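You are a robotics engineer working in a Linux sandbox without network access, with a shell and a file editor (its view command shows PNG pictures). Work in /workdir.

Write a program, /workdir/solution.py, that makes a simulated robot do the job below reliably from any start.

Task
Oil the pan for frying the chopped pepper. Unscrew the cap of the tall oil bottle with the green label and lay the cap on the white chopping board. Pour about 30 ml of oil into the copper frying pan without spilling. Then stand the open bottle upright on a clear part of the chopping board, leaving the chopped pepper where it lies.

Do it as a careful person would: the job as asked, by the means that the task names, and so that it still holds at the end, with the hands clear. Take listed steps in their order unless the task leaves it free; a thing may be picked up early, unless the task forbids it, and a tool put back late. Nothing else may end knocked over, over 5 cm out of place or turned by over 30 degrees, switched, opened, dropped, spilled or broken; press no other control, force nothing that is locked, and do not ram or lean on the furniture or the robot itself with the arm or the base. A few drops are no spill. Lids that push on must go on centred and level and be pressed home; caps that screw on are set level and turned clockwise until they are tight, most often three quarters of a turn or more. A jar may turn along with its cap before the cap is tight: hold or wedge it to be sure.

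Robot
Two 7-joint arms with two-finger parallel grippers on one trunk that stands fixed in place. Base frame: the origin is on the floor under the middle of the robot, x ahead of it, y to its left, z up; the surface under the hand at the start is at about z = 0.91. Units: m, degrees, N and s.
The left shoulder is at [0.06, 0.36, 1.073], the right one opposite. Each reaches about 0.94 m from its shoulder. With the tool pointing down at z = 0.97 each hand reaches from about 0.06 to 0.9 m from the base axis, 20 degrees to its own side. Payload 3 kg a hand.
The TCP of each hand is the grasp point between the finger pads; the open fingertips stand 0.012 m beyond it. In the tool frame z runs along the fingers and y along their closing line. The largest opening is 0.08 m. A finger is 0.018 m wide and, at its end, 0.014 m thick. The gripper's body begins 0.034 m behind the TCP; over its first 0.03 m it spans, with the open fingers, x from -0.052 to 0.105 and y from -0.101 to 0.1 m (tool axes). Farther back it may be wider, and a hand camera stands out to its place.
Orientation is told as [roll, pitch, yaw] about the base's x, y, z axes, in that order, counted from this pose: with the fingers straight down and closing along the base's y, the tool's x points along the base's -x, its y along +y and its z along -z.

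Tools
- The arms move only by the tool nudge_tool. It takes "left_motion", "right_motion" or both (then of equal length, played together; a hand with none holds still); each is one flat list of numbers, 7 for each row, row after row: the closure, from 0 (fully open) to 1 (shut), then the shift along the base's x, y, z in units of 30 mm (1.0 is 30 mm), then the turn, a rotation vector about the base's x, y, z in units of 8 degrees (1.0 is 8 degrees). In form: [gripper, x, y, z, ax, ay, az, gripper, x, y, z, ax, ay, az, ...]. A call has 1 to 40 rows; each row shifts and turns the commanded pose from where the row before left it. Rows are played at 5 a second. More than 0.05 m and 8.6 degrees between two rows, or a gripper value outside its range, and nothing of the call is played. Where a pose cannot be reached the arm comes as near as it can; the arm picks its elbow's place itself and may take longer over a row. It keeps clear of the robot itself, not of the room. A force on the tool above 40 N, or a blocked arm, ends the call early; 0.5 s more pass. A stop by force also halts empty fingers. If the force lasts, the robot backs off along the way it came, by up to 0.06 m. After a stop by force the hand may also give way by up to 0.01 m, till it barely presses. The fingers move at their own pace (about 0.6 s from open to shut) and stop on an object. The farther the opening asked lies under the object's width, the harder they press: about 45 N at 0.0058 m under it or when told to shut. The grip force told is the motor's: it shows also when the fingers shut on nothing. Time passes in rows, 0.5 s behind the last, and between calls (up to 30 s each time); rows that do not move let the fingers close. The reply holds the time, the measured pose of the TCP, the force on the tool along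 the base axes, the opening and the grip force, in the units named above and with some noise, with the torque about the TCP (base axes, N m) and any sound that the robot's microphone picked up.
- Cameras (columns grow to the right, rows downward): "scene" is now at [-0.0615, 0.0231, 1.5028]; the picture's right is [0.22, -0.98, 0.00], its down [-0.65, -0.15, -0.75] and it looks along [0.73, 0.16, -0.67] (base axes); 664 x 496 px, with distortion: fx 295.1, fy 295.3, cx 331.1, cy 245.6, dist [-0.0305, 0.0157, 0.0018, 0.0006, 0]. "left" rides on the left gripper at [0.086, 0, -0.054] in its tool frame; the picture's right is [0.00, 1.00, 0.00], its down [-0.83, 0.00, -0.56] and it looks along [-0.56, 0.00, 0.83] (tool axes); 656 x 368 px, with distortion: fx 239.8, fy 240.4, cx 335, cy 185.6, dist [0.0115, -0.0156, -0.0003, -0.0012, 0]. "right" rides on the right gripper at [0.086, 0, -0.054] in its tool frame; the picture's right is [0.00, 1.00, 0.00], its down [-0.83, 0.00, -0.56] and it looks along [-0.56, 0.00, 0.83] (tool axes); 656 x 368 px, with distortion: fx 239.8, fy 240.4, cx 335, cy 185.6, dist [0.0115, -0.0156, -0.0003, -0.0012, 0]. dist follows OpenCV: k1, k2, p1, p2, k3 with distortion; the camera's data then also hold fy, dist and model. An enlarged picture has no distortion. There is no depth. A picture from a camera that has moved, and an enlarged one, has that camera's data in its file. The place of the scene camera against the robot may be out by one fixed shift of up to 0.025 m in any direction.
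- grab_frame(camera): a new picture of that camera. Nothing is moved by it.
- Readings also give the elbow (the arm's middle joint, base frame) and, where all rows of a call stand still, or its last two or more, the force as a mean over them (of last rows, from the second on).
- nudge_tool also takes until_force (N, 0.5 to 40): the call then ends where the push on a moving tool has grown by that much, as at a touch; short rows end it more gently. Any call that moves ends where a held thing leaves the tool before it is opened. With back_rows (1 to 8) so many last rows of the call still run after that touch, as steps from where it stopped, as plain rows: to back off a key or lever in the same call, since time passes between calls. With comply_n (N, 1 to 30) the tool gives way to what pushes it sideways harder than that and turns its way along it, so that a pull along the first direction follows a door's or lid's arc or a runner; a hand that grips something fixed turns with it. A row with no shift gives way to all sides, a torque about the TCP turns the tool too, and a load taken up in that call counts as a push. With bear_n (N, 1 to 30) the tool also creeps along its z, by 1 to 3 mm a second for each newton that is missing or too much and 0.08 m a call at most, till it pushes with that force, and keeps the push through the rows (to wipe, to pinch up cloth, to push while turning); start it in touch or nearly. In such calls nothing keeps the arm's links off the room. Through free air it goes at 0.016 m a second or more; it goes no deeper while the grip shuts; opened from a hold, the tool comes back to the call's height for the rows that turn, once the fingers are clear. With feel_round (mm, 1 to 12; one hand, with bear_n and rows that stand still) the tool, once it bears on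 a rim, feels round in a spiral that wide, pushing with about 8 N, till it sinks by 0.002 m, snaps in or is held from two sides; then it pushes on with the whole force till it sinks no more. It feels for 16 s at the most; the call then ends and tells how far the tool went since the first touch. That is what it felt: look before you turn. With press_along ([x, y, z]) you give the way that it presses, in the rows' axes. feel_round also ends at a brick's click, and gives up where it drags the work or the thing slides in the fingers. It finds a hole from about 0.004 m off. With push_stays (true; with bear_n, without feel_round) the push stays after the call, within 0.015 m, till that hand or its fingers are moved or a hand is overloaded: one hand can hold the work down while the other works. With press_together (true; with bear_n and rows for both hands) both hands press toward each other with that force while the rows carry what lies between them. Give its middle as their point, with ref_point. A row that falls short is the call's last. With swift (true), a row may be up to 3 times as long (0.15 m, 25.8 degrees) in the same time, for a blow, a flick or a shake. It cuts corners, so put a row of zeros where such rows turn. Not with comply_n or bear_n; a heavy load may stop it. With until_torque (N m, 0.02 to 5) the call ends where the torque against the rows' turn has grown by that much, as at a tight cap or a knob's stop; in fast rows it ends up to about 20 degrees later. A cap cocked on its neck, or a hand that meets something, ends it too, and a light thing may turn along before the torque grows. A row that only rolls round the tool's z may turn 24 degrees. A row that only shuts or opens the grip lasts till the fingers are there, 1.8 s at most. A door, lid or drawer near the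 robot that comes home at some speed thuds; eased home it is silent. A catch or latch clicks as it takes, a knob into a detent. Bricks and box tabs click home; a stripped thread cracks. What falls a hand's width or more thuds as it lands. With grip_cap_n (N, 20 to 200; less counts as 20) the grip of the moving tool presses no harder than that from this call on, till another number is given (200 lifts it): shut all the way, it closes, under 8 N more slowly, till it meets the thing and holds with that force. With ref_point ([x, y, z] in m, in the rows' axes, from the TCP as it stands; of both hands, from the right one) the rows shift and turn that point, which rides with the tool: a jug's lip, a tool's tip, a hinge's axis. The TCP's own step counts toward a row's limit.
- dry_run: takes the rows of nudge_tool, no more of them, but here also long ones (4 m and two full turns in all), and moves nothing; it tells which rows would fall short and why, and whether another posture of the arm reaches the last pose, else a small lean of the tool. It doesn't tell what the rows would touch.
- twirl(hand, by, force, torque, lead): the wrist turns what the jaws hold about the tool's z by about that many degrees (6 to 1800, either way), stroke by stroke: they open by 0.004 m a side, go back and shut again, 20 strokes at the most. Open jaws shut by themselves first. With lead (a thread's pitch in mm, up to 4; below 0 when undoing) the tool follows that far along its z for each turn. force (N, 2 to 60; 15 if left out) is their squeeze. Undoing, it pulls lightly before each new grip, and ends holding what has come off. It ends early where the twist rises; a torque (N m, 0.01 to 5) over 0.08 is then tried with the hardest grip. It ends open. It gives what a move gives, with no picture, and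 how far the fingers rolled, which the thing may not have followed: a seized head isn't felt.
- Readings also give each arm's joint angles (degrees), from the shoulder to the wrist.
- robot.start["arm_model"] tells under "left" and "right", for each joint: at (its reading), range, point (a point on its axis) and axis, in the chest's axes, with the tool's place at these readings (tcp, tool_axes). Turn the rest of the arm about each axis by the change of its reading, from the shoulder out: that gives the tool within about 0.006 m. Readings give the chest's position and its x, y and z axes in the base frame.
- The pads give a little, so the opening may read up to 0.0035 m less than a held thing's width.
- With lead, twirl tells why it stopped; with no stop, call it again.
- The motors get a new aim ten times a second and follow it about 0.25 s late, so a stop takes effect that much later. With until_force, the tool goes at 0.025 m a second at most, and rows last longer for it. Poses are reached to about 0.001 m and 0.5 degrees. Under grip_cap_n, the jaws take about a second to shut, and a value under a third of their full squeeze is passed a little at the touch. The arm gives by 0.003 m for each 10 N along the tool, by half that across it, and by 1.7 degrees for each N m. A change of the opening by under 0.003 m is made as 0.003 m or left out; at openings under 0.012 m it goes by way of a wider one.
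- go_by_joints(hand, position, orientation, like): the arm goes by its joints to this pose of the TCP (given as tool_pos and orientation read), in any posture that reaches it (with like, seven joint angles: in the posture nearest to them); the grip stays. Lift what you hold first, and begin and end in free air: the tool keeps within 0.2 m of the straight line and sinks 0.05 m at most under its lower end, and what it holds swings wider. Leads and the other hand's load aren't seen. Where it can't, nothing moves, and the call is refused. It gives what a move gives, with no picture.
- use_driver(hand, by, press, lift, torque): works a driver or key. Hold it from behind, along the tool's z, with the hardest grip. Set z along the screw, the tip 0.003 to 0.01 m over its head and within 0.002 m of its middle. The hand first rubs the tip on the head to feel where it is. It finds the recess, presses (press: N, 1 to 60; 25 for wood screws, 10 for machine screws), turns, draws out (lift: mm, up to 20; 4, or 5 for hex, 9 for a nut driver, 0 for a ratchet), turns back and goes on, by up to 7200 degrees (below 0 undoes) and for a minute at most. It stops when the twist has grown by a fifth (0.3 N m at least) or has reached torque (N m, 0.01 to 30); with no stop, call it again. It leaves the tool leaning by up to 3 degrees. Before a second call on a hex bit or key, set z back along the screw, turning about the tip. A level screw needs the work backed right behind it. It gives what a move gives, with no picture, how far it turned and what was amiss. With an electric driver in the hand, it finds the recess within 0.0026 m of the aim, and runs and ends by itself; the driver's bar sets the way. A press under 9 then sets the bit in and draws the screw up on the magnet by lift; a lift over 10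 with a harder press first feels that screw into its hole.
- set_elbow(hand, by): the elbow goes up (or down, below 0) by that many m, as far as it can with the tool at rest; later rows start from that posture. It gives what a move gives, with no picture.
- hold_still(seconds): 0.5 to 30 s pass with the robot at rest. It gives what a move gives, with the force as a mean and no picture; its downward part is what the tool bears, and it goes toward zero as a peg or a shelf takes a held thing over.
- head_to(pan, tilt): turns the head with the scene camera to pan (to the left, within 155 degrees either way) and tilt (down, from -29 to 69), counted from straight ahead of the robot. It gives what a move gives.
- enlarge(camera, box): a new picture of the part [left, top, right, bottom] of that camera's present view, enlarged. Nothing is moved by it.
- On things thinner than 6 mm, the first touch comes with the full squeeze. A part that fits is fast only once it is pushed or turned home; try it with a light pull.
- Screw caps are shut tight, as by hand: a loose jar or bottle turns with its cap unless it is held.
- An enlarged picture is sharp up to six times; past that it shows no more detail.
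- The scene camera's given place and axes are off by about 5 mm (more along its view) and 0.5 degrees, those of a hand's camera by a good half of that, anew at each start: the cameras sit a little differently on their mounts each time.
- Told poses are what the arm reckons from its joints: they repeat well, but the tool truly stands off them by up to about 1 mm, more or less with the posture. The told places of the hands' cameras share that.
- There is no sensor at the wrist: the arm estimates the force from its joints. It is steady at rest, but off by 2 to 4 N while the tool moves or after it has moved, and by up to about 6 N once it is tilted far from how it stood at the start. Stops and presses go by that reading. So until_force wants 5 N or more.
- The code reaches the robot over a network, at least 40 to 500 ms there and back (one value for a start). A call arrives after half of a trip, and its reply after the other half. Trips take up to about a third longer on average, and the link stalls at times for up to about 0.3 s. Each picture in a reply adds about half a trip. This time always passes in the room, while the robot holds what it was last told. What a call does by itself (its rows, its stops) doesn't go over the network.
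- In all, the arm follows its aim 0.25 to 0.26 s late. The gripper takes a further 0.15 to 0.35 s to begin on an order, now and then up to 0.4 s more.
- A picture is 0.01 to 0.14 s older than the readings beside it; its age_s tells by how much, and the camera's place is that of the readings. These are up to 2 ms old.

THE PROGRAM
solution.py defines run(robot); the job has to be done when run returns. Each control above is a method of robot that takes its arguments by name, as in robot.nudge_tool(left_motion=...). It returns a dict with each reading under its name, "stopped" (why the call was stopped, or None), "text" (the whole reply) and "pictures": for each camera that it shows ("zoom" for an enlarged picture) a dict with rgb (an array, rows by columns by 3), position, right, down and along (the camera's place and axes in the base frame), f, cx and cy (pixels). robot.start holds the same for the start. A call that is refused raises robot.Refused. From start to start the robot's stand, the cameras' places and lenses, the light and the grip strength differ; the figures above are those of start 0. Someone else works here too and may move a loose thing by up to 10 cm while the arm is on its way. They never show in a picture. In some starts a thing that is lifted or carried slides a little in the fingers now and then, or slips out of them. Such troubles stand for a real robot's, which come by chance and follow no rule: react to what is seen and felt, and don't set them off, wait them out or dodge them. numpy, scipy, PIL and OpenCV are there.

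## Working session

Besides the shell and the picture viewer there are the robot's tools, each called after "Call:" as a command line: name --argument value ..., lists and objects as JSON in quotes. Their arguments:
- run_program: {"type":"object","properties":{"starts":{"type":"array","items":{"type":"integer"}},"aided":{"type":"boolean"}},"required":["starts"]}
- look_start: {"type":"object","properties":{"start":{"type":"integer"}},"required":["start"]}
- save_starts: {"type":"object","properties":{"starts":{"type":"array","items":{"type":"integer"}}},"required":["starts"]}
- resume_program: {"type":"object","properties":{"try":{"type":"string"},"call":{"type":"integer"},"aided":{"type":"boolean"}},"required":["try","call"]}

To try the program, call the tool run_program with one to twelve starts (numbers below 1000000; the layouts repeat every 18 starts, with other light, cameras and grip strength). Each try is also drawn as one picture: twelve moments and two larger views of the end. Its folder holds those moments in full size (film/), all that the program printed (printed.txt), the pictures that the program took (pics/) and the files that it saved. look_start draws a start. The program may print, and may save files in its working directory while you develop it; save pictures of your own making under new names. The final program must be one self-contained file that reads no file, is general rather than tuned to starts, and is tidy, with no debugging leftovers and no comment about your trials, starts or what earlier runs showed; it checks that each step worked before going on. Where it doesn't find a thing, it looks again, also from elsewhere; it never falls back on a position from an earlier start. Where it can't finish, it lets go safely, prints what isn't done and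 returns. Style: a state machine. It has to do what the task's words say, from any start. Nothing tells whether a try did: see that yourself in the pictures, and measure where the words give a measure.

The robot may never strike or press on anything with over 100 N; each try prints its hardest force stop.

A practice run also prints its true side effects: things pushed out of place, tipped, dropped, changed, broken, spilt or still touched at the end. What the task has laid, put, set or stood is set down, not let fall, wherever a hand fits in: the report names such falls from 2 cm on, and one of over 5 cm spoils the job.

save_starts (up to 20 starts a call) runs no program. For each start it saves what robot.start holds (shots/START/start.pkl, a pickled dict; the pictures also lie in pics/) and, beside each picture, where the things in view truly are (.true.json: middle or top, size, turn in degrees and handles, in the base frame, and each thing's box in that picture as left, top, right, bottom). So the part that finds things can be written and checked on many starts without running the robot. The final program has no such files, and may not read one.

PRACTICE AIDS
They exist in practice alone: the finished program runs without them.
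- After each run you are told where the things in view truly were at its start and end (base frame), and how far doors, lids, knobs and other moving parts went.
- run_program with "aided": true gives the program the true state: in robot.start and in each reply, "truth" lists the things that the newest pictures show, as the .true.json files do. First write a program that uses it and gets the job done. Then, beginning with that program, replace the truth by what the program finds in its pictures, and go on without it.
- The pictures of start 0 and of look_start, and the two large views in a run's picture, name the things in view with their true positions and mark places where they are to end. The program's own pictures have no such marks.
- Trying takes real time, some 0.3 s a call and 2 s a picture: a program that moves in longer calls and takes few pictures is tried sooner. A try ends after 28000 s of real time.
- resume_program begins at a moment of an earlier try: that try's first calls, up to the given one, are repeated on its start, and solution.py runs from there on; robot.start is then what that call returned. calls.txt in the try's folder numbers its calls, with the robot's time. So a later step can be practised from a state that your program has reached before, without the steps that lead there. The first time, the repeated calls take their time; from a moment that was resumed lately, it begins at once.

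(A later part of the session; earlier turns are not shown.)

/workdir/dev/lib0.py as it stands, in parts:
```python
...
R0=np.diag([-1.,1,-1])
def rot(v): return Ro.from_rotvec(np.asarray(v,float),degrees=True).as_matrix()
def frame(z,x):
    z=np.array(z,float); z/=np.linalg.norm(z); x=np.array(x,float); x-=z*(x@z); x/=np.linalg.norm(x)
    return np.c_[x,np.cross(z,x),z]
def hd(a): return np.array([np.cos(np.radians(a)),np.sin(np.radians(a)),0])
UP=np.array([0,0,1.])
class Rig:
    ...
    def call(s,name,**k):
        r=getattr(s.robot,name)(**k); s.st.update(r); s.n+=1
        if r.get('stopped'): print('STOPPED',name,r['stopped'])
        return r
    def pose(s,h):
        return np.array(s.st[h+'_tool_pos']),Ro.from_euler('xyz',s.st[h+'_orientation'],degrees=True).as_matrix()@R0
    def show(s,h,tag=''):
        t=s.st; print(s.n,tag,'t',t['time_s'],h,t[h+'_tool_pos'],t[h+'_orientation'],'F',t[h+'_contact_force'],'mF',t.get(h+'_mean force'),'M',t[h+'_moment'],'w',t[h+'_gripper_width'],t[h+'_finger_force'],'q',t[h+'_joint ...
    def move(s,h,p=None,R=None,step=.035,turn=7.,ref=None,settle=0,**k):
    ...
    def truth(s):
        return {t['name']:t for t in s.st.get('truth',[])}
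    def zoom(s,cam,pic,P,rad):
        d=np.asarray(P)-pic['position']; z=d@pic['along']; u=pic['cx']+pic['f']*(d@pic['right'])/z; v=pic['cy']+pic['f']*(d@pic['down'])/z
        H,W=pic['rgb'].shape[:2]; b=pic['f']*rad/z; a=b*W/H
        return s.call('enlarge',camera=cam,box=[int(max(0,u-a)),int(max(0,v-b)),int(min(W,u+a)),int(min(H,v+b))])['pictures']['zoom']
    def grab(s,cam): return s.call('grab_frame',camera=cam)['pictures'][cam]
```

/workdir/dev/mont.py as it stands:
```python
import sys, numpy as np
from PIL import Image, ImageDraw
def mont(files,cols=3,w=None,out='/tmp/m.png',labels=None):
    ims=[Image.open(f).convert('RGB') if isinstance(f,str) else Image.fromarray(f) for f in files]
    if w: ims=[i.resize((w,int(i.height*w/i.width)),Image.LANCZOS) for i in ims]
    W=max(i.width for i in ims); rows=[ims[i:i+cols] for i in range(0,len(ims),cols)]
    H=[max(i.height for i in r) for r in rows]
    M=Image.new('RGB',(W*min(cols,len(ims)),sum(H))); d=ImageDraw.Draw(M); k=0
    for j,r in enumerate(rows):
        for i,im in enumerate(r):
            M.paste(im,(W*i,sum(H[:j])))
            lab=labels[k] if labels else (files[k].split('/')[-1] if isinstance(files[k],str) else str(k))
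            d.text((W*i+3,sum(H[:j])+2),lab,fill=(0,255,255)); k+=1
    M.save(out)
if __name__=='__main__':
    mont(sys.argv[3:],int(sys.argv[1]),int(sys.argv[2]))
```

```bash
cd /workdir; head -c 1300 runs/004_start0/printed.txt; tail -8 runs/004_start0/calls.txt; ls runs/004_start0/pics | grep png | tr '\n' ' '; python3 dev/mont.py 3 520 $(ls runs/004_start0/pics/*.png | tail -12 | sed -n '1,4p;7,10p;11p')
```

```text
1  t 60.1 left [0.5243, -0.1505, 1.2043] [0.4, -0.2, 45.2] F [0.9, -2.3, -1.9] mF [1.13, -1.97, -2.04] M [0.31, -0.04, -0.03] w 0.0317 28.3 q [42.8, 28.9, 7.8, 58.3, -3.9, 93.4, 94.6]
2  t 62.1 left [0.5239, -0.1505, 1.2328] [0.5, -0.2, 45.1] F [2.6, -2.3, -1.4] mF [1.13, -1.97, -2.04] M [0.33, 0.25, -0.08] w 0.0317 28.0 q [43.6, 32.4, 7.6, 48.3, -4.3, 100.0, 94.5]
6  t 70.0 left [0.7305, 0.0301, 0.9457] [0.2, 0.0, -25.1] F [-0.7, -1.2, 1.1] mF [1.13, -1.97, -2.04] M [0.17, -0.22, 0.06] w 0.0317 27.9 q [20.7, 43.9, 8.1, 72.0, -6.5, 64.5, 4.2]
STOPPED nudge_tool stopped in row 10 (left hand): the force on the tool changed by as much as was asked; the commanded pose now lies on the row's line, as far along as the tool got
7  t 72.6 left [0.7303, 0.03, 0.9316] [0.2, 0.1, -25.1] F [0.9, -2.4, -0.1] mF [1.13, -1.97, -2.04] M [0.21, -0.13, -0.05] w 0.0317 28.3 q [20.7, 44.8, 8.0, 72.6, -6.6, 63.2, 4.3]
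11  t 81.6 left [0.3986, 0.4506, 1.2503] [0.4, -0.1, 0.1] F [1.4, -2.6, 0.0] mF [0.85, -2.46, -0.82] M [0.41, -0.01, 0.03] w 0.0797 0.0 q [-1.2, -37.3, -9.3, 126.7, -5.9, 90.1, -8.5]
12 before lift t 85.4 right [0.5252, -0.1543, 1.0204] [30.5, 89.9, -59.6] F [0.7, -2.1, 0.5] mF [0.69, -2.1, 0.54] M [-0.26, -0.12, 0.09] w 0.0614 45.0 q [2.6, 10.0, -2.8, 136.6, 90.1, 90.3, 33.3]
15  t 88.239 101.6 s nudge_tool
40 105.4 s nudge_tool
41 105.7 s grab_frame
42 106.0 s grab_frame
43 109.3 s nudge_tool
44 109.5 s grab_frame
45 109.9 s grab_frame
46 110.2 s grab_frame
022_scene.png 028_left.png 034_left.png 038_right.png 039_zoom.png 047_right.png 048_scene.png 052_right.png 053_scene.png 055_right.png 056_scene.png 057_left.png 
```

View /tmp/m.png

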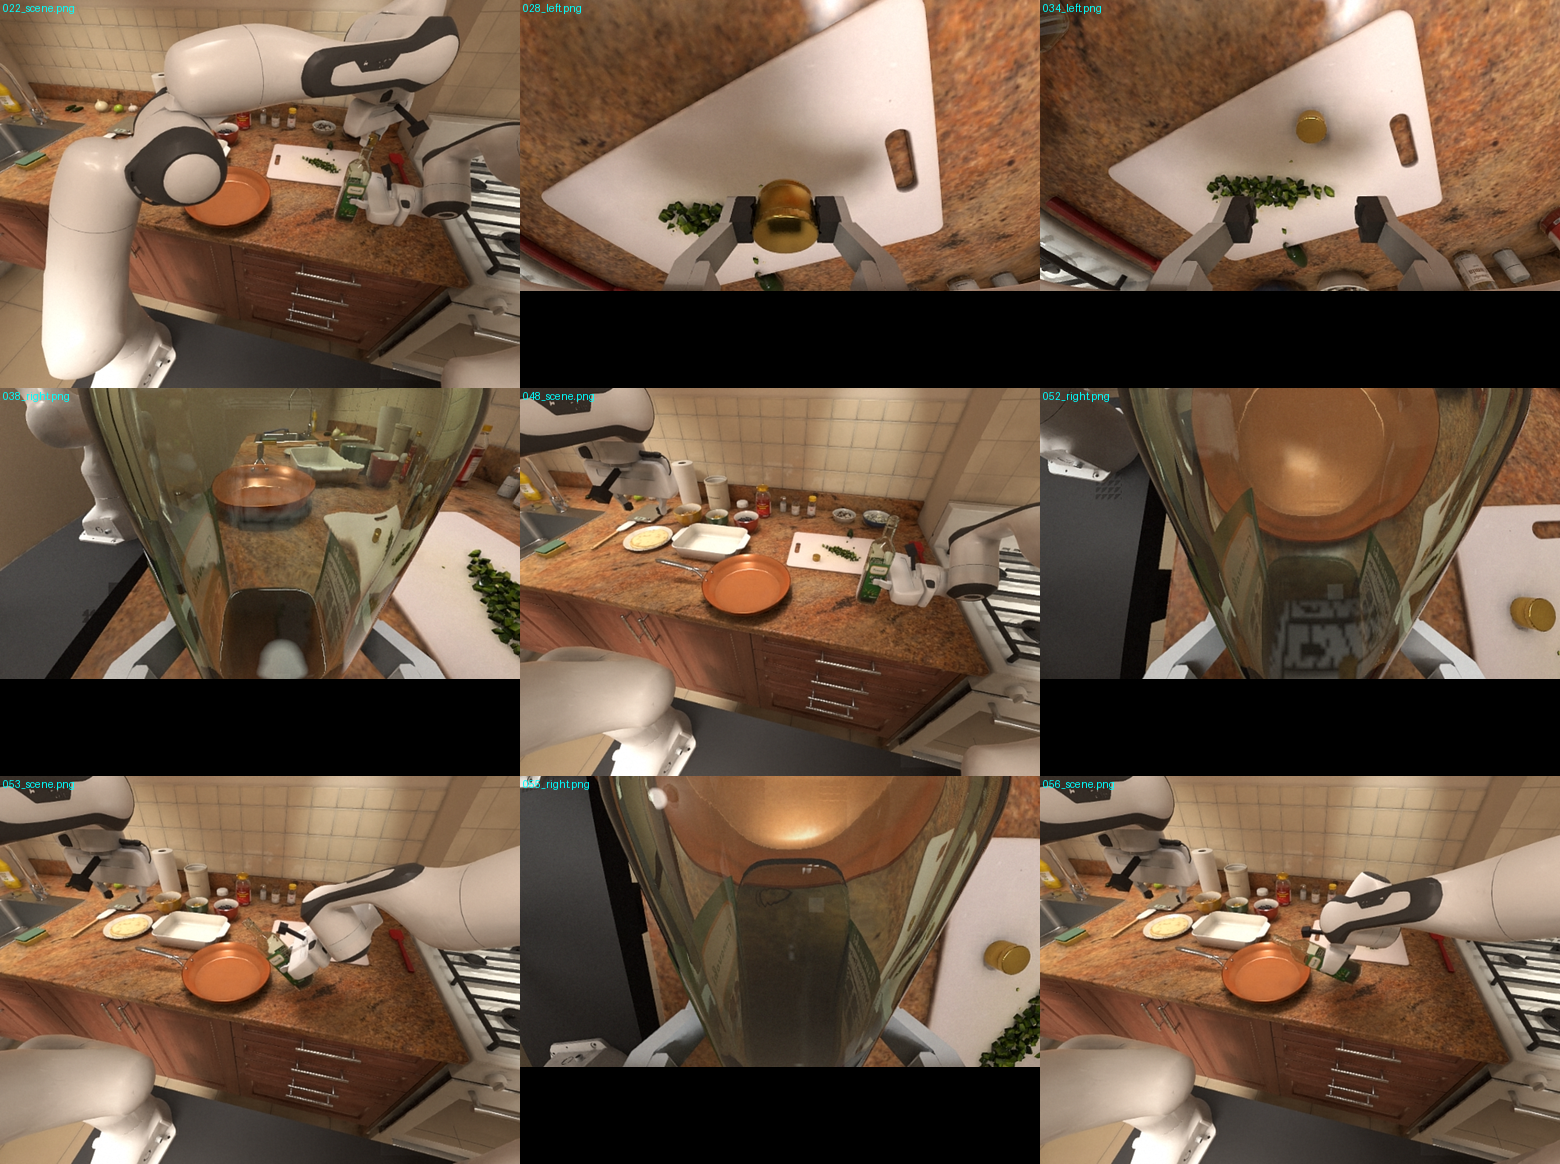

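```bash
cd /workdir; cat > /tmp/body.py <<'E'
def run(robot):
    g=Rig(robot); g.grip={'left':0.,'right':1.}
    Rg=frame([0,1,0],UP)
    g.call('head_to',pan=20,tilt=42)
    pic=g.grab('scene')
    def hold(n):
        o=[]
        for i in range(n):
            r=g.call('hold_still',seconds=1); o.append((r['time_s'],r['right_mean force'][2],r['right_moment'][0]))
        print('   ',o)
    for a in [78,80,82,83,84,85,86,87,88,89]:
        g.move('right',[.505,0.05,1.02],rot([-a,0,0])@Rg,turn=2); print(a,g.n,g.st['right_orientation'],g.truth().get('olive oil bottle'),[l for l in g.st['text'].split('\n') if 'sound' in l or 'hear' in l])
        hold(3)
        g.zoom('scene',pic,[.505,.2,.97],.13)
        hold(2)
    print(g.st['text'])
    g.move('right',[.505,0.05,1.03],rot([-60,0,0])@Rg,turn=5); hold(2); g.zoom('scene',pic,[.505,.2,.97],.13)
    g.move('right',[.505,0.0,1.05],Rg,turn=5); hold(2);g.zoom('scene',pic,[.505,.25,.92],.13)
    g.grab('right'); g.call('enlarge',camera='right',box=[225,230,465,365])
    print(g.truth().keys())
E
cat dev/lib0.py /tmp/body.py > solution.py
```

```text
(no output)
```

Call:
resume_program --try "004_start0" --call 46 --aided true

```text
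start 0: the program ran to its end; ended at 230 s after 82 calls; force stops 0; side effects: oil is still touched; picture: runs/005_start0/film.png
truly, at the start (base frame, m): olive oil bottle middle [0.525, -0.15, 1.054], turned -90.0 degrees; frying pan middle [0.505, 0.347, 0.953], turned -90.0 degrees; chopping board top [0.81, -0.07, 0.919], turned -88.0 degrees; lid middle [0.525, -0.15, 1.191], turned -90.0 degrees
truly, at the end (base frame, m): olive oil bottle middle [0.505, 0.005, 1.083], turned -90.0 degrees; frying pan middle [0.505, 0.347, 0.953], turned -90.0 degrees; chopping board top [0.81, -0.07, 0.919], turned -88.0 degrees; lid middle [0.731, 0.03, 0.929], turned -73.0 degrees; top drawer unit drawer middle [0.591, -0.12, 0.785], slid to 0.0 (shut 0.0, open 0.475); chopping board middle [0.81, -0.05, 0.914], turned -88.0 degrees; jalapeno piece middle [0.837, 0.01, 0.923], turned -90.0 degrees; second drawer unit drawer middle [0.591, -0.12, 0.64], slid to 0.0 (shut 0.0, open 0.475)
truly, parts that move: top drawer unit drawer slides from 0 (shut) to 475 (open) mm: 0 at the start, 0 to 0 on the way, 0 at the end; second drawer unit drawer slides from 0 (shut) to 475 (open) mm: 0 at the start, 0 to 0 on the way, 0 at the end
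84, 1.018], 'size': [0.062, 0.062, 0.288], 'yaw': -91.0, 'tilt': 85, 'foot_top_z': [0.975, 1.062]} []
    [(166.7, -7.98, -0.09), (168.5, -8.02, -0.09), (170.2, -8.03, -0.1)]
    [(172.4, -8.06, -0.09), (174.1, -8.09, -0.1)]
86 45 [-0.1, 3.9, -90.0] {'name': 'olive oil bottle', 'centre': [0.505, 0.084, 1.018], 'size': [0.062, 0.062, 0.288], 'yaw': -90.0, 'tilt': 86, 'foot_top_z': [0.977, 1.059]} []
    [(176.8, -8.32, -0.08), (178.5, -8.3, -0.07), (180.3, -8.31, -0.08)]
    [(182.4, -8.28, -0.08), (184.2, -8.26, -0.08)]
87 52 [-0.3, 2.8, -90.0] {'name': 'olive oil bottle', 'centre': [0.505, 0.083, 1.017], 'size': [0.062, 0.062, 0.288], 'yaw': -88.0, 'tilt': 87, 'foot_top_z': [0.979, 1.055]} []
    [(187.0, -8.6, 0.08), (188.8, -8.56, 0.08), (190.5, -8.55, 0.07)]
    [(192.7, -8.49, 0.08), (194.4, -8.5, 0.08)]
88 59 [0.5, 2.1, -89.9] {'name': 'olive oil bottle', 'centre': [0.504, 0.084, 1.017], 'size': [0.062, 0.062, 0.288], 'yaw': -105.0, 'tilt': 88, 'foot_top_z': [0.98, 1.054]} []
    [(197.1, -8.1, -0.02), (198.9, -8.12, -0.03), (200.6, -8.1, -0.03)]
    [(202.8, -8.09, -0.04), (204.5, -8.09, -0.03)]
89 66 [-0.2, 0.9, -90.0] {'name': 'olive oil bottle', 'centre': [0.505, 0.083, 1.016], 'size': [0.062, 0.062, 0.288], 'yaw': -88.0, 'tilt': 89, 'foot_top_z': [0.982, 1.049]} []
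    [(207.2, -7.94, -0.14), (208.9, -7.93, -0.14), (210.7, -7.95, -0.14)]
    [(212.8, -7.91, -0.14), (214.5, -7.93, -0.14)]
time_s: 214.5
left_tool_pos: [0.3987, 0.4511, 1.2502]
left_orientation: [0.4, 0.0, 0.1]
left_contact_force: [0.8, -2.3, -2.1]
left_mean force: [0.83, -2.31, -2.07]
left_moment: [0.37, -0.01, -0.13]
left_gripper_width: 0.0797
left_finger_force: 0.0
left_joint angles: [-1.2, -37.2, -9.3, 126.7, -6.0, 90.1, -8.6]
left_elbow: [-0.066, 0.3711, 1.3741]
right_tool_pos: [0.5049, 0.05, 1.0197]
right_orientation: [-0.2, 0.8, -90.0]
right_contact_force: [-0.4, -0.2, -7.9]
right_mean force: [-0.36, -0.21, -7.93]
right_moment: [-0.14, -0.04, 0.0]
right_gripper_width: 0.0614
right_finger_force: 45.0
right_joint angles: [93.7, 20.6, -55.9, 109.8, 20.7, 59.5, 118.8]
right_elbow: [0.118, -0.2009, 1.352]
chest position: [0.0003, -0.0, 1.0731]
chest axes: [[1.0, 0.0, -0.0001], [0.0, 1.0, 0.0], [0.0001, 0.0, 1.0]]
head pan, tilt: [20.0, 42.0]
    [(218.8, -6.6, 0.02), (220.6, -6.57, 0.03)]
    [(226.6, -4.81, -0.32), (228.3, -4.85, -0.32)]
dict_keys(['olive oil bottle', 'frying pan', 'chopping board', 'lid', 'top drawer unit drawer', 'jalapeno piece', 'second drawer unit drawer'])
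```

```bash
cd /workdir; grep '^    \[' runs/005_start0/printed.txt | head -12; ls runs/005_start0/pics | grep png | tr '\n' ' '; python3 dev/mont.py 4 400 $(ls runs/005_start0/pics/*zoom.png | tail -12)
```

```text
    [(115.9, -6.49, 0.03), (117.7, -6.48, 0.03), (119.5, -6.46, 0.03)]
    [(121.6, -6.45, 0.02), (123.3, -6.43, 0.02)]
    [(126.2, -6.99, -0.05), (128.0, -7.01, -0.04), (129.7, -7.02, -0.04)]
    [(131.9, -7.06, -0.04), (133.6, -7.06, -0.04)]
    [(136.5, -6.75, 0.03), (138.3, -6.76, 0.03), (140.1, -6.76, 0.03)]
    [(142.2, -6.75, 0.04), (143.9, -6.74, 0.04)]
    [(146.6, -6.81, 0.15), (148.4, -6.77, 0.15), (150.1, -6.77, 0.14)]
    [(152.2, -6.78, 0.14), (154.0, -6.76, 0.14)]
    [(156.7, -6.92, -0.12), (158.5, -6.89, -0.1), (160.2, -6.89, -0.11)]
    [(162.3, -6.9, -0.1), (164.0, -6.89, -0.11)]
    [(166.7, -7.98, -0.09), (168.5, -8.02, -0.09), (170.2, -8.03, -0.1)]
    [(172.4, -8.06, -0.09), (174.1, -8.09, -0.1)]
060_left.png 062_scene.png 068_zoom.png 076_zoom.png 084_zoom.png 093_zoom.png 101_zoom.png 109_zoom.png 117_zoom.png 125_zoom.png 133_zoom.png 141_zoom.png 147_zoom.png 152_zoom.png 153_right.png 154_zoom.png 
```

View /tmp/m.png

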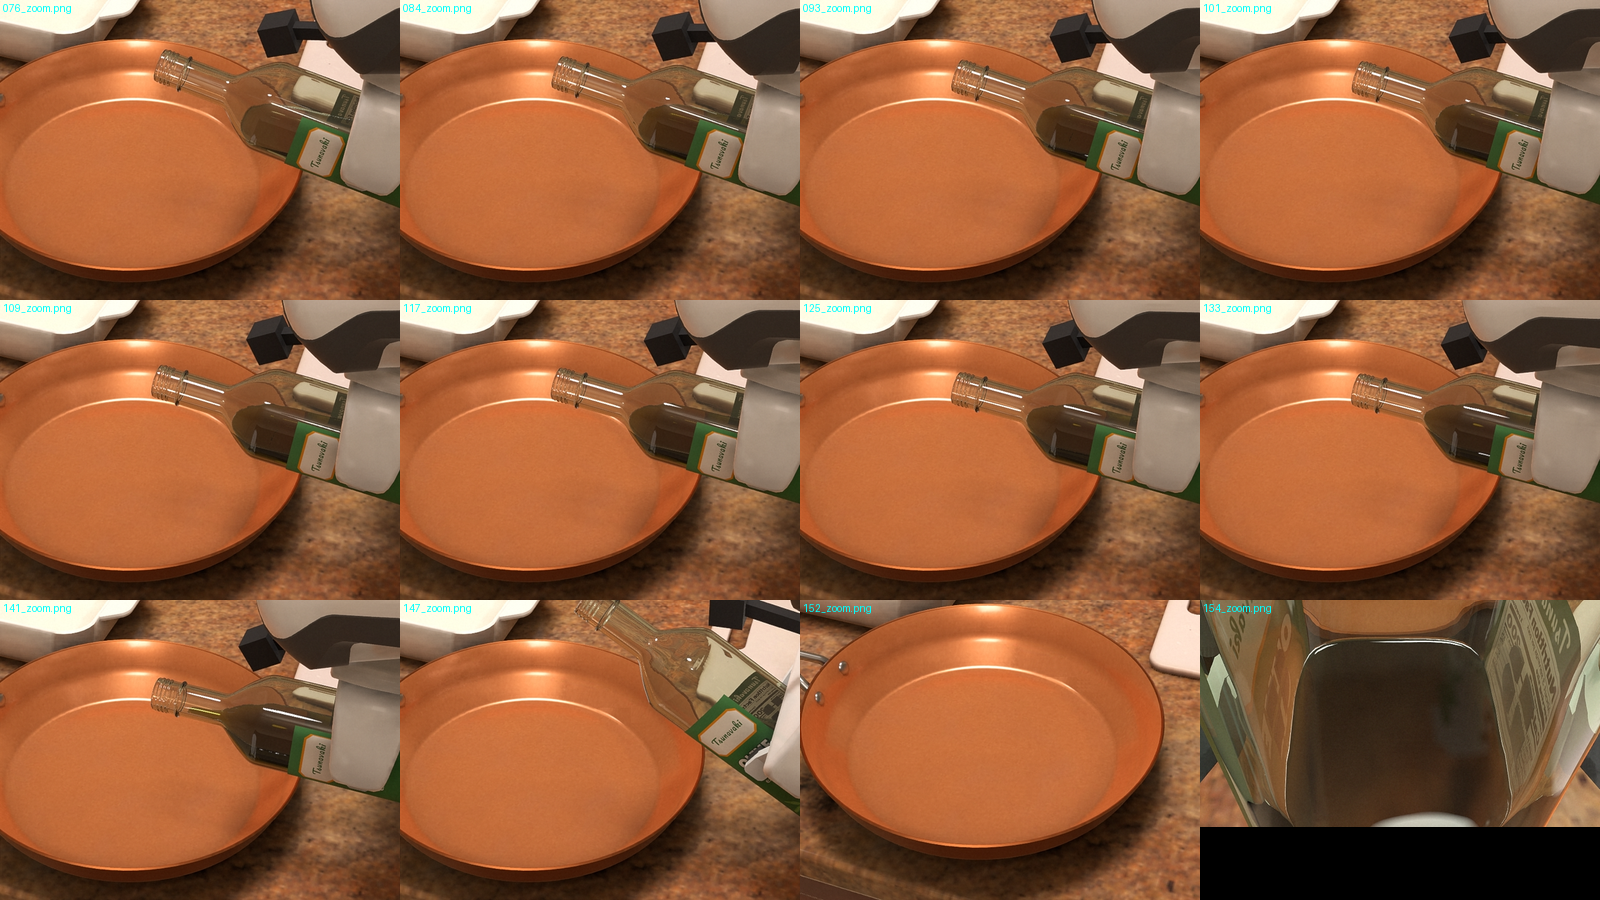

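```bash
cd /workdir; cat > /tmp/body.py <<'E'
def run(robot):
    g=Rig(robot); g.grip={'left':0.,'right':1.}
    psi=118; h=hd(psi); ax=np.cross(UP,h)
    Rg=frame(h,UP); C=np.array([.505,.25,0])
    g.call('head_to',pan=20,tilt=42)
    pic=g.grab('scene')
    P=C-.2*h
    g.move('right',P-.03*h+[0,0,1.05],Rg,turn=4); g.show('right')
    g.move('right',P+[0,0,1.04],rot(ax*80)@Rg,turn=4); g.show('right')
    def hold(n):
        o=[]
        for i in range(n):
            r=g.call('hold_still',seconds=1); o.append((r['time_s'],r['right_mean force'][2],r['right_moment'][0]))
        print('   ',o)
    for a in [88,89,90,91,92,93]:
        g.move('right',P+[0,0,1.025],rot(ax*a)@Rg,turn=2); print(a,g.n,g.st['right_orientation'],g.st['right_joint angles'],[l for l in g.st['text'].split('\n') if 'sound' in l or 'hear' in l])
        hold(2)
        g.zoom('scene',pic,[.505,.22,.95],.13)
        hold(3)
        g.zoom('scene',pic,[.505,.22,.95],.13)
    g.move('right',P+[0,0,1.04],rot(ax*60)@Rg,turn=5); hold(2); g.zoom('scene',pic,[.505,.22,.95],.13)
    g.move('right',P-.03*h+[0,0,1.05],Rg,turn=5); hold(2);g.zoom('scene',pic,[.505,.25,.92],.13)
    g.grab('right'); g.call('enlarge',camera='right',box=[225,230,465,365])
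E
cat dev/lib0.py /tmp/body.py > solution.py
```

```text
(no output)
```

Call:
resume_program --try "004_start0" --call 39 --aided true

```text
start 0: the program ran to its end; ended at 192 s after 62 calls; force stops 0; side effects: oil is still touched; picture: runs/006_start0/film.png
truly, at the start (base frame, m): olive oil bottle middle [0.525, -0.15, 1.054], turned -90.0 degrees; frying pan middle [0.505, 0.347, 0.953], turned -90.0 degrees; chopping board top [0.81, -0.07, 0.919], turned -88.0 degrees; lid middle [0.525, -0.15, 1.191], turned -90.0 degrees
truly, at the end (base frame, m): olive oil bottle middle [0.611, 0.051, 1.082], turned -62.0 degrees; frying pan middle [0.505, 0.347, 0.953], turned -90.0 degrees; chopping board top [0.81, -0.07, 0.919], turned -88.0 degrees; lid middle [0.731, 0.03, 0.929], turned -73.0 degrees; chopping board middle [0.81, -0.05, 0.914], turned -88.0 degrees; jalapeno piece middle [0.792, -0.127, 0.923], turned -90.0 degrees; top drawer unit drawer middle [0.591, -0.12, 0.785], slid to 0.0 (shut 0.0, open 0.475); whole jalapeno middle [0.974, -0.109, 0.922], turned -92.0 degrees; second drawer unit drawer middle [0.591, -0.12, 0.64], slid to 0.0 (shut 0.0, open 0.475)
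truly, parts that move: top drawer unit drawer slides from 0 (shut) to 475 (open) mm: 0 at the start, 0 to 0 on the way, 0 at the end; second drawer unit drawer slides from 0 (shut) to 475 (open) mm: 0 at the start, 0 to 0 on the way, 0 at the end
3  t 106.4 right [0.613, 0.0468, 1.0495] [-76.8, 90.0, -139.2] F [2.2, -1.4, -7.2] mF None M [-0.11, -0.22, -0.17] w 0.0614 45.0 q [12.7, 38.6, 7.1, 88.7, 80.8, 94.8, 52.9]
4  t 111.9 right [0.6002, 0.0734, 1.041] [-0.5, 9.9, -62.2] F [0.9, 0.0, -6.7] mF None M [-0.16, 0.14, 0.08] w 0.0614 45.1 q [44.2, 26.8, -9.7, 86.4, 15.5, 67.0, 91.6]
88 5 [-0.2, 2.2, -61.7] [47.6, 27.8, -11.5, 87.0, 8.3, 65.8, 95.7] []
    [(115.8, -7.09, -0.08), (117.5, -7.08, -0.08)]
    [(119.7, -7.06, -0.08), (121.4, -7.05, -0.08), (123.2, -7.04, -0.08)]
89 13 [0.3, 0.8, -62.1] [48.4, 27.7, -12.0, 87.3, 6.9, 65.2, 96.9] []
    [(126.3, -6.92, -0.13), (128.0, -6.94, -0.13)]
    [(130.1, -6.97, -0.13), (131.9, -6.99, -0.13), (133.6, -6.99, -0.13)]
90 21 [-0.4, 0.0, -62.2] [48.5, 28.4, -12.2, 86.2, 6.3, 66.5, 97.4] []
    [(136.7, -7.61, -0.12), (138.5, -7.62, -0.11)]
    [(140.6, -7.61, -0.12), (142.4, -7.62, -0.11), (144.1, -7.61, -0.1)]
91 29 [0.0, -1.1, -61.7] [49.1, 28.3, -12.4, 86.3, 5.2, 66.2, 97.6] []
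    [(147.3, -7.1, -0.2), (149.0, -7.01, -0.21)]
    [(151.2, -6.94, -0.22), (152.9, -6.89, -0.21), (154.7, -6.85, -0.22)]
92 37 [0.2, -2.0, -62.1] [49.5, 28.2, -12.8, 86.5, 4.3, 66.1, 98.6] []
    [(157.7, -6.69, 0.08), (159.5, -6.61, 0.08)]
    [(161.6, -6.55, 0.09), (163.3, -6.53, 0.08), (165.1, -6.45, 0.08)]
93 45 [0.1, -2.7, -62.1] [51.8, 28.7, -15.5, 86.3, 5.2, 66.4, 98.1] []
    [(168.3, -7.0, 0.11), (170.0, -6.97, 0.1)]
    [(172.1, -6.95, 0.09), (173.9, -6.96, 0.1), (175.7, -6.92, 0.1)]
    [(180.6, -6.71, 0.0), (182.3, -6.68, 0.0)]
    [(188.6, -6.3, 0.03), (190.4, -6.28, 0.02)]
```

```bash
cd /workdir; cat runs/006_start0/printed.txt | head -12; python3 dev/mont.py 4 400 $(ls runs/006_start0/pics/*zoom.png | tail -13|head -12)
```

```text
3  t 106.4 right [0.613, 0.0468, 1.0495] [-76.8, 90.0, -139.2] F [2.2, -1.4, -7.2] mF None M [-0.11, -0.22, -0.17] w 0.0614 45.0 q [12.7, 38.6, 7.1, 88.7, 80.8, 94.8, 52.9]
4  t 111.9 right [0.6002, 0.0734, 1.041] [-0.5, 9.9, -62.2] F [0.9, 0.0, -6.7] mF None M [-0.16, 0.14, 0.08] w 0.0614 45.1 q [44.2, 26.8, -9.7, 86.4, 15.5, 67.0, 91.6]
88 5 [-0.2, 2.2, -61.7] [47.6, 27.8, -11.5, 87.0, 8.3, 65.8, 95.7] []
    [(115.8, -7.09, -0.08), (117.5, -7.08, -0.08)]
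    [(119.7, -7.06, -0.08), (121.4, -7.05, -0.08), (123.2, -7.04, -0.08)]
89 13 [0.3, 0.8, -62.1] [48.4, 27.7, -12.0, 87.3, 6.9, 65.2, 96.9] []
    [(126.3, -6.92, -0.13), (128.0, -6.94, -0.13)]
    [(130.1, -6.97, -0.13), (131.9, -6.99, -0.13), (133.6, -6.99, -0.13)]
90 21 [-0.4, 0.0, -62.2] [48.5, 28.4, -12.2, 86.2, 6.3, 66.5, 97.4] []
    [(136.7, -7.61, -0.12), (138.5, -7.62, -0.11)]
    [(140.6, -7.61, -0.12), (142.4, -7.62, -0.11), (144.1, -7.61, -0.1)]
91 29 [0.0, -1.1, -61.7] [49.1, 28.3, -12.4, 86.3, 5.2, 66.2, 97.6] []
```

View /tmp/m.png

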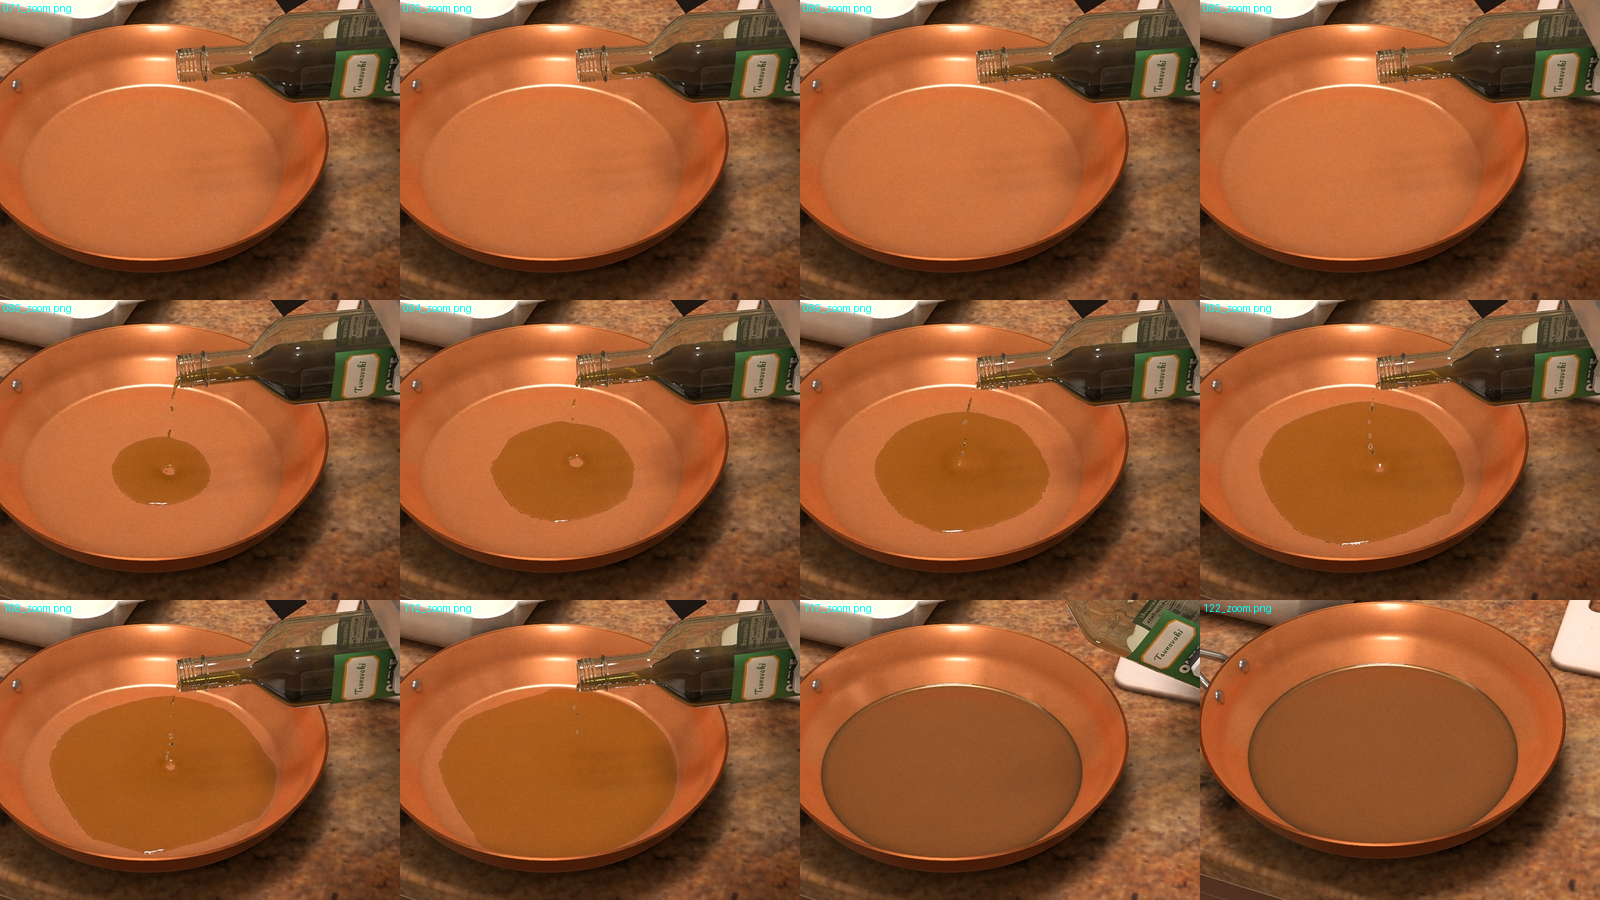

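```bash
cd /workdir; cat > /tmp/body.py <<'E'
def run(robot):
    g=Rig(robot); g.grip={'left':0.,'right':1.}
    psi=118; h=hd(psi); ax=np.cross(UP,h)
    Rg=frame(h,UP); C=np.array([.505,.25,0]); log=[]
    g.call('head_to',pan=20,tilt=42)
    pic=g.grab('scene')
    P=C-.2*h
    home=g.pose('left')
    def level(tag):
        g.move('right',[.55,-.05,1.10],frame([0,1,0],UP),turn=4)
        g.move('left',[.55,.2,1.25],rot([0,0,-90])@R0)
        g.move('left',[.55,.12,1.13],rot([-50,0,0])@rot([0,0,-90])@R0); g.show('left')
        g.call('hold_still',seconds=2)
        p=g.grab('left'); z=g.zoom('left',p,[.55,-.02,1.08],.06); log.append((tag,g.st['time_s'],z,g.pose('right'),g.truth().get('olive oil bottle')))
        z=g.call('enlarge',camera='right',box=[225,230,465,365])['pictures']['zoom']; log.append((tag+'R',g.st['time_s'],z,g.pose('right')))
        g.move('left',[.55,.2,1.25],rot([0,0,-90])@R0); g.move('left',*home)
    level('before')
    g.move('right',P-.03*h+[0,0,1.05],Rg,turn=4)
    g.move('right',P+[0,0,1.04],rot(ax*80)@Rg,turn=4)
    g.move('right',P+[0,0,1.025],rot(ax*88)@Rg,turn=2)
    def z(tag): 
        p=g.zoom('scene',pic,[.505,.25,.93],.12); log.append((tag,g.st['time_s'],p))
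    def f():
        r=g.call('hold_still',seconds=.5); log.append(('F',r['time_s'],r['right_mean force'][2]))
    z('ref')
    g.move('right',P+[0,0,1.025],rot(ax*92)@Rg,turn=4); g.show('right')
    for i in range(10): f(); z('pour')
    g.move('right',P+[0,0,1.03],rot(ax*84)@Rg,turn=4)
    for i in range(3): z('after'); g.call('hold_still',seconds=2+8*i)
    g.move('right',P-.03*h+[0,0,1.05],Rg,turn=5); z('after')
    level('after'); z('after')
    pickle.dump(log,open('log.pkl','wb'))
E
cat dev/lib0.py /tmp/body.py > solution.py
```

```text
(no output)
```

Call:
resume_program --try "004_start0" --call 39 --aided true

```text
start 0: the program ran to its end; ended at 213 s after 55 calls; force stops 0; side effects: oil is still touched; picture: runs/007_start0/film.png
truly, at the start (base frame, m): olive oil bottle middle [0.525, -0.15, 1.054], turned -90.0 degrees; frying pan middle [0.505, 0.347, 0.953], turned -90.0 degrees; chopping board top [0.81, -0.07, 0.919], turned -88.0 degrees; lid middle [0.525, -0.15, 1.191], turned -90.0 degrees
truly, at the end (base frame, m): olive oil bottle middle [0.55, -0.046, 1.133], turned -90.0 degrees; frying pan middle [0.505, 0.347, 0.953], turned -90.0 degrees; chopping board top [0.81, -0.07, 0.919], turned -88.0 degrees; lid middle [0.731, 0.03, 0.929], turned -73.0 degrees; jalapeno piece middle [0.766, -0.096, 0.928], turned -124.0 degrees; jalapeno piece middle [0.767, -0.095, 0.922], turned -90.0 degrees; jalapeno piece middle [0.771, -0.111, 0.928], turned -113.0 degrees; jalapeno piece middle [0.776, -0.087, 0.927], turned -87.0 degrees; jalapeno piece middle [0.762, -0.131, 0.923], turned -91.0 degrees; jalapeno piece middle [0.776, -0.073, 0.922], turned -94.0 degrees; jalapeno piece middle [0.78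, -0.079, 0.922], turned -91.0 degrees; jalapeno piece middle [0.786, -0.064, 0.927], turned -91.0 degrees; jalapeno piece middle [0.783, -0.054, 0.922], turned -88.0 degrees; jalapeno piece middle [0.783, -0.115, 0.932], turned -87.0 degrees; jalapeno piece middle [0.79, -0.077, 0.926], turned -90.0 degrees; jalapeno piece middle [0.794, -0.058, 0.925], turned -76.0 degrees
truly, parts that move: top drawer unit drawer slides from 0 (shut) to 475 (open) mm: 0 at the start, 0 to 0 on the way, 0 at the end
5  t 112.3 left [0.5499, 0.1204, 1.1304] [1.0, -50.0, -90.7] F [2.9, -0.6, -0.3] mF None M [-0.06, 0.06, -0.21] w 0.0797 0.1 q [27.1, -7.9, -12.9, 127.1, 56.2, 60.1, -105.7]
16  t 135.4 right [0.5986, 0.0735, 1.0249] [-0.3, -1.7, -61.7] F [-0.2, 0.1, -6.4] mF [1.11, -0.77, -5.4] M [-0.21, -0.12, -0.13] w 0.0614 45.3 q [51.1, 28.7, -14.9, 86.0, 6.0, 66.8, 97.2]
48  t 201.4 left [0.5497, 0.1211, 1.1303] [0.0, -50.0, -89.8] F [2.5, 0.2, -2.6] mF [2.73, -3.25, -0.66] M [-0.25, 0.03, -0.13] w 0.0797 0.0 q [28.1, -7.8, -13.9, 126.9, 55.9, 60.4, -105.0]
```

```bash
cd /workdir; ls runs/007_start0; cat > /tmp/a.py <<'E'
import pickle,sys,numpy as np,cv2
sys.path.insert(0,'/workdir/dev'); from mont import mont
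log=pickle.load(open(sys.argv[1],'rb'))
def proj(p,P):
    d=P-p['position']; z=d@p['along']; return np.stack([p['cx']+p['f']*(d@p['right'])/z,p['cy']+p['f']*(d@p['down'])/z],-1)
def rect(p,c=(.505,.25),z=.915,r=.13,res=.0005):
    a=np.arange(-r,r,res); X,Y=np.meshgrid(c[0]-a,c[1]-a,indexing='ij'); uv=proj(p,np.stack([X,Y,X*0+z],-1)).astype(np.float32)
    return cv2.remap(p['rgb'],uv[...,0],uv[...,1],cv2.INTER_LINEAR)
ims=[]
for e in log:
    if e[0]=='F': print('   F',e[1],e[2])
    elif e[0] in('ref','pour','after') and len(e)==3:
        im=rect(e[2]); f=cv2.GaussianBlur(im.astype(np.float32),(0,0),1.5); ch=np.log((f[...,2]+1)/(f[...,0]+1))
        if e[0]=='ref': ref=ch
        yy,xx=np.mgrid[:520,:520]; m=((ch-ref)<-.3)&(np.hypot(xx-260,yy-260)<215)
        cs,_=cv2.findContours(m.astype(np.uint8),cv2.RETR_EXTERNAL,cv2.CHAIN_APPROX_NONE); A=max([cv2.contourArea(c) for c in cs]+[0])*.25/100
        print(e[0],e[1],'area cm2',round(A,1)); ims.append(im)
mont([ims[i] for i in (0,1,3,6,10,11,13,15)],8,200,'/tmp/m1.png')
mont([e[2]['rgb'] for e in log if len(e)==5]+['/tmp/m1.png'],2,800)
E
python3 /tmp/a.py runs/007_start0/log.pkl
```

```text
calls.txt
film
film.png
log.pkl
pics
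printed.txt
solution.py
ref 133.9 area cm2 0.0
   F 136.7 -6.32
pour 136.7 area cm2 38.5
   F 138.3 -6.24
pour 138.3 area cm2 73.3
   F 140.0 -6.17
pour 140.0 area cm2 102.2
   F 141.6 -6.1
pour 141.6 area cm2 127.3
   F 143.3 -6.06
pour 143.3 area cm2 150.7
   F 144.9 -6.02
pour 144.9 area cm2 170.5
   F 146.5 -5.98
pour 146.5 area cm2 187.7
   F 148.1 -5.91
pour 148.1 area cm2 204.6
   F 149.8 -5.89
pour 149.8 area cm2 221.4
   F 151.4 -5.88
pour 151.4 area cm2 236.0
after 153.0 area cm2 251.3
after 156.1 area cm2 259.9
after 167.2 area cm2 261.1
after 191.1 area cm2 266.9
after 212.2 area cm2 270.1
```

View /tmp/m.png

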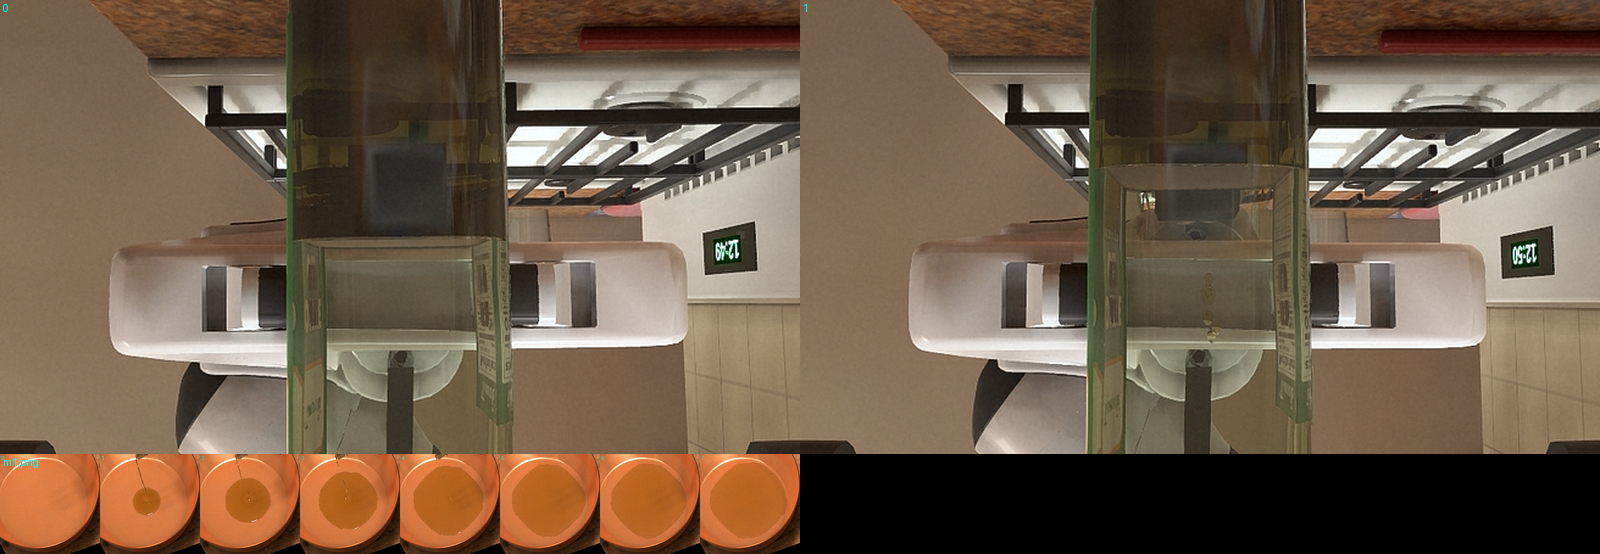

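```bash
cd /workdir; cat > /tmp/b.py <<'E'
import pickle,sys,numpy as np,cv2
sys.path.insert(0,'/workdir/dev'); from mont import mont
log=pickle.load(open('runs/007_start0/log.pkl','rb'))
def proj(p,P):
    d=P-p['position']; z=d@p['along']; return np.stack([p['cx']+p['f']*(d@p['right'])/z,p['cy']+p['f']*(d@p['down'])/z],-1)
ims=[]
for e in log:
    if len(e)==5:
        p=e[2]; c=e[4]['centre']; print(e[4],e[3][0],p['position'])
        xs=np.arange(-.04,.04,.0002); zs=np.arange(.13,.05,-.0002); Z,X=np.meshgrid(zs,xs,indexing='ij')
        P=np.stack([c[0]-X,X*0+c[1]+.029,Z+e[4]['foot_top_z'][0]],-1); uv=proj(p,P).astype(np.float32)
        im=cv2.remap(p['rgb'],uv[...,0],uv[...,1],cv2.INTER_LINEAR); ims.append(cv2.convertScaleAbs(im,alpha=1.8))
        g=im[:,110:160].astype(float).mean((1,2)); d=np.abs(np.diff(cv2.GaussianBlur(g[:,None],(0,0),2)[:,0])); 
        print([(round(zs[i],4),round(d[i],1)) for i in range(1,len(d)-1) if d[i]>d[i-1] and d[i]>=d[i+1] and d[i]>1.2])
    if len(e)==4: ims.append(cv2.resize(e[2]['rgb'],None,fx=.6,fy=.6))
mont(ims,4)
E
python3 /tmp/b.py
```

```text
{'name': 'olive oil bottle', 'centre': [0.55, -0.046, 1.134], 'size': [0.062, 0.062, 0.288], 'yaw': -90.0, 'tilt': 0, 'foot_top_z': [0.99, 1.278]} [ 0.5496 -0.05    1.1004] [0.5495 0.2173 1.0989]
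[(np.float64(0.1258), np.float64(1.3)), (np.float64(0.1222), np.float64(6.1)), (np.float64(0.121), np.float64(1.3)), (np.float64(0.12), np.float64(7.9)), (np.float64(0.117), np.float64(7.3)), (np.float64(0.113), np.float64(1.2)), (np.float64(0.0992), np.float64(3.1)), (np.float64(0.0984), np.float64(2.4)), (np.float64(0.0958), np.float64(4.0)), (np.float64(0.0948), np.float64(4.0)), (np.float64(0.0924), np.float64(8.4)), (np.float64(0.073), np.float64(1.7)), (np.float64(0.0614), np.float64(2.0)), (np.float64(0.0568), np.float64(1.6))]
{'name': 'olive oil bottle', 'centre': [0.55, -0.046, 1.133], 'size': [0.062, 0.062, 0.288], 'yaw': -90.0, 'tilt': 0, 'foot_top_z': [0.989, 1.277]} [ 0.5498 -0.0498  1.0999] [0.5487 0.2178 1.099 ]
[(np.float64(0.1226), np.float64(5.7)), (np.float64(0.1214), np.float64(2.3)), (np.float64(0.1206), np.float64(9.0)), (np.float64(0.1176), np.float64(7.5)), (np.float64(0.0998), np.float64(4.2)), (np.float64(0.0988), np.float64(3.4)), (np.float64(0.095), np.float64(1.8)), (np.float64(0.094), np.float64(2.4)), (np.float64(0.0858), np.float64(1.5)), (np.float64(0.084), np.float64(5.2)), (np.float64(0.0818), np.float64(2.7)), (np.float64(0.0808), np.float64(1.5)), (np.float64(0.0798), np.float64(1.7)), (np.float64(0.0738), np.float64(5.3)), (np.float64(0.0622), np.float64(2.3)), (np.float64(0.0574), np.float64(1.9))]
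```

View /tmp/m.png

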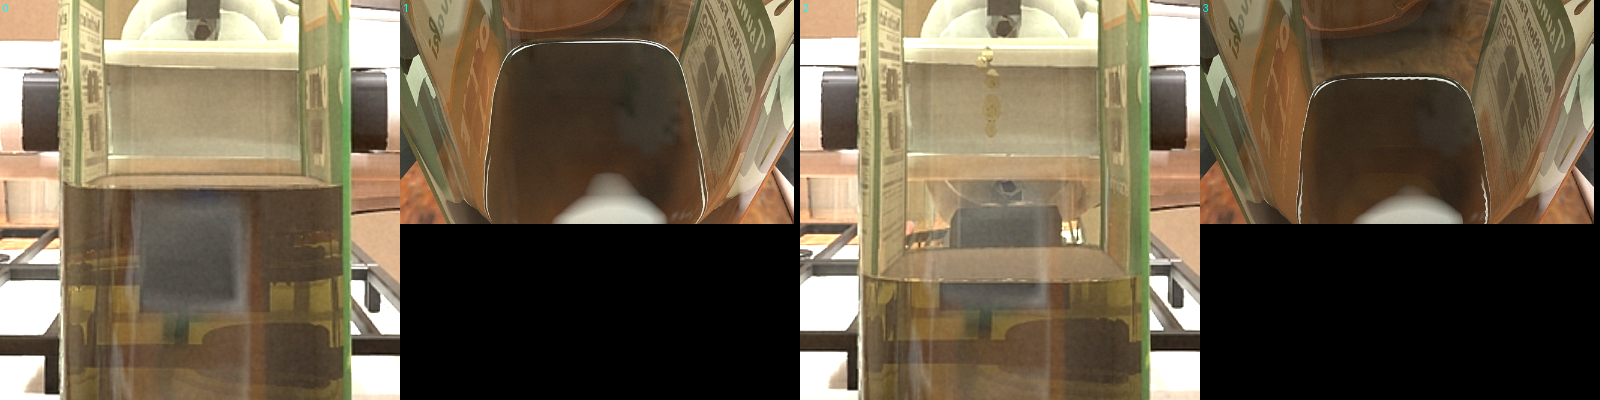

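Call:
save_starts --starts '[18,19,20,21,22,23,24,25,26,27,28,29,30,31,32,33,34,35,36,37]'

```text
shots/18: start.pkl, pics/000_scene.true.json, pics/000_right.true.json, pics/000_left.true.json
shots/19: start.pkl, pics/000_scene.true.json, pics/000_right.true.json, pics/000_left.true.json
shots/20: start.pkl, pics/000_scene.true.json, pics/000_right.true.json, pics/000_left.true.json
shots/21: start.pkl, pics/000_scene.true.json, pics/000_right.true.json, pics/000_left.true.json
shots/22: start.pkl, pics/000_scene.true.json, pics/000_right.true.json, pics/000_left.true.json
shots/23: start.pkl, pics/000_scene.true.json, pics/000_right.true.json, pics/000_left.true.json
shots/24: start.pkl, pics/000_scene.true.json, pics/000_right.true.json, pics/000_left.true.json
shots/25: start.pkl, pics/000_scene.true.json, pics/000_right.true.json, pics/000_left.true.json
shots/26: start.pkl, pics/000_scene.true.json, pics/000_right.true.json, pics/000_left.true.json
shots/27: start.pkl, pics/000_scene.true.json, pics/000_right.true.json, pics/000_left.true.json
shots/28: start.pkl, pics/000_scene.true.json, pics/000_right.true.json, pics/000_left.true.json
shots/29: start.pkl, pics/000_scene.true.json, pics/000_right.true.json, pics/000_left.true.json
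shots/30: start.pkl, pics/000_scene.true.json, pics/000_right.true.json, pics/000_left.true.json
shots/31: start.pkl, pics/000_scene.true.json, pics/000_right.true.json, pics/000_left.true.json
shots/32: start.pkl, pics/000_scene.true.json, pics/000_right.true.json, pics/000_left.true.json
shots/33: start.pkl, pics/000_scene.true.json, pics/000_right.true.json, pics/000_left.true.json
shots/34: start.pkl, pics/000_scene.true.json, pics/000_right.true.json, pics/000_left.true.json
shots/35: start.pkl, pics/000_scene.true.json, pics/000_right.true.json, pics/000_left.true.json
shots/36: start.pkl, pics/000_scene.true.json, pics/000_right.true.json, pics/000_left.true.json
shots/37: start.pkl, pics/000_scene.true.json, pics/000_right.true.json, pics/000_left.true.json
```

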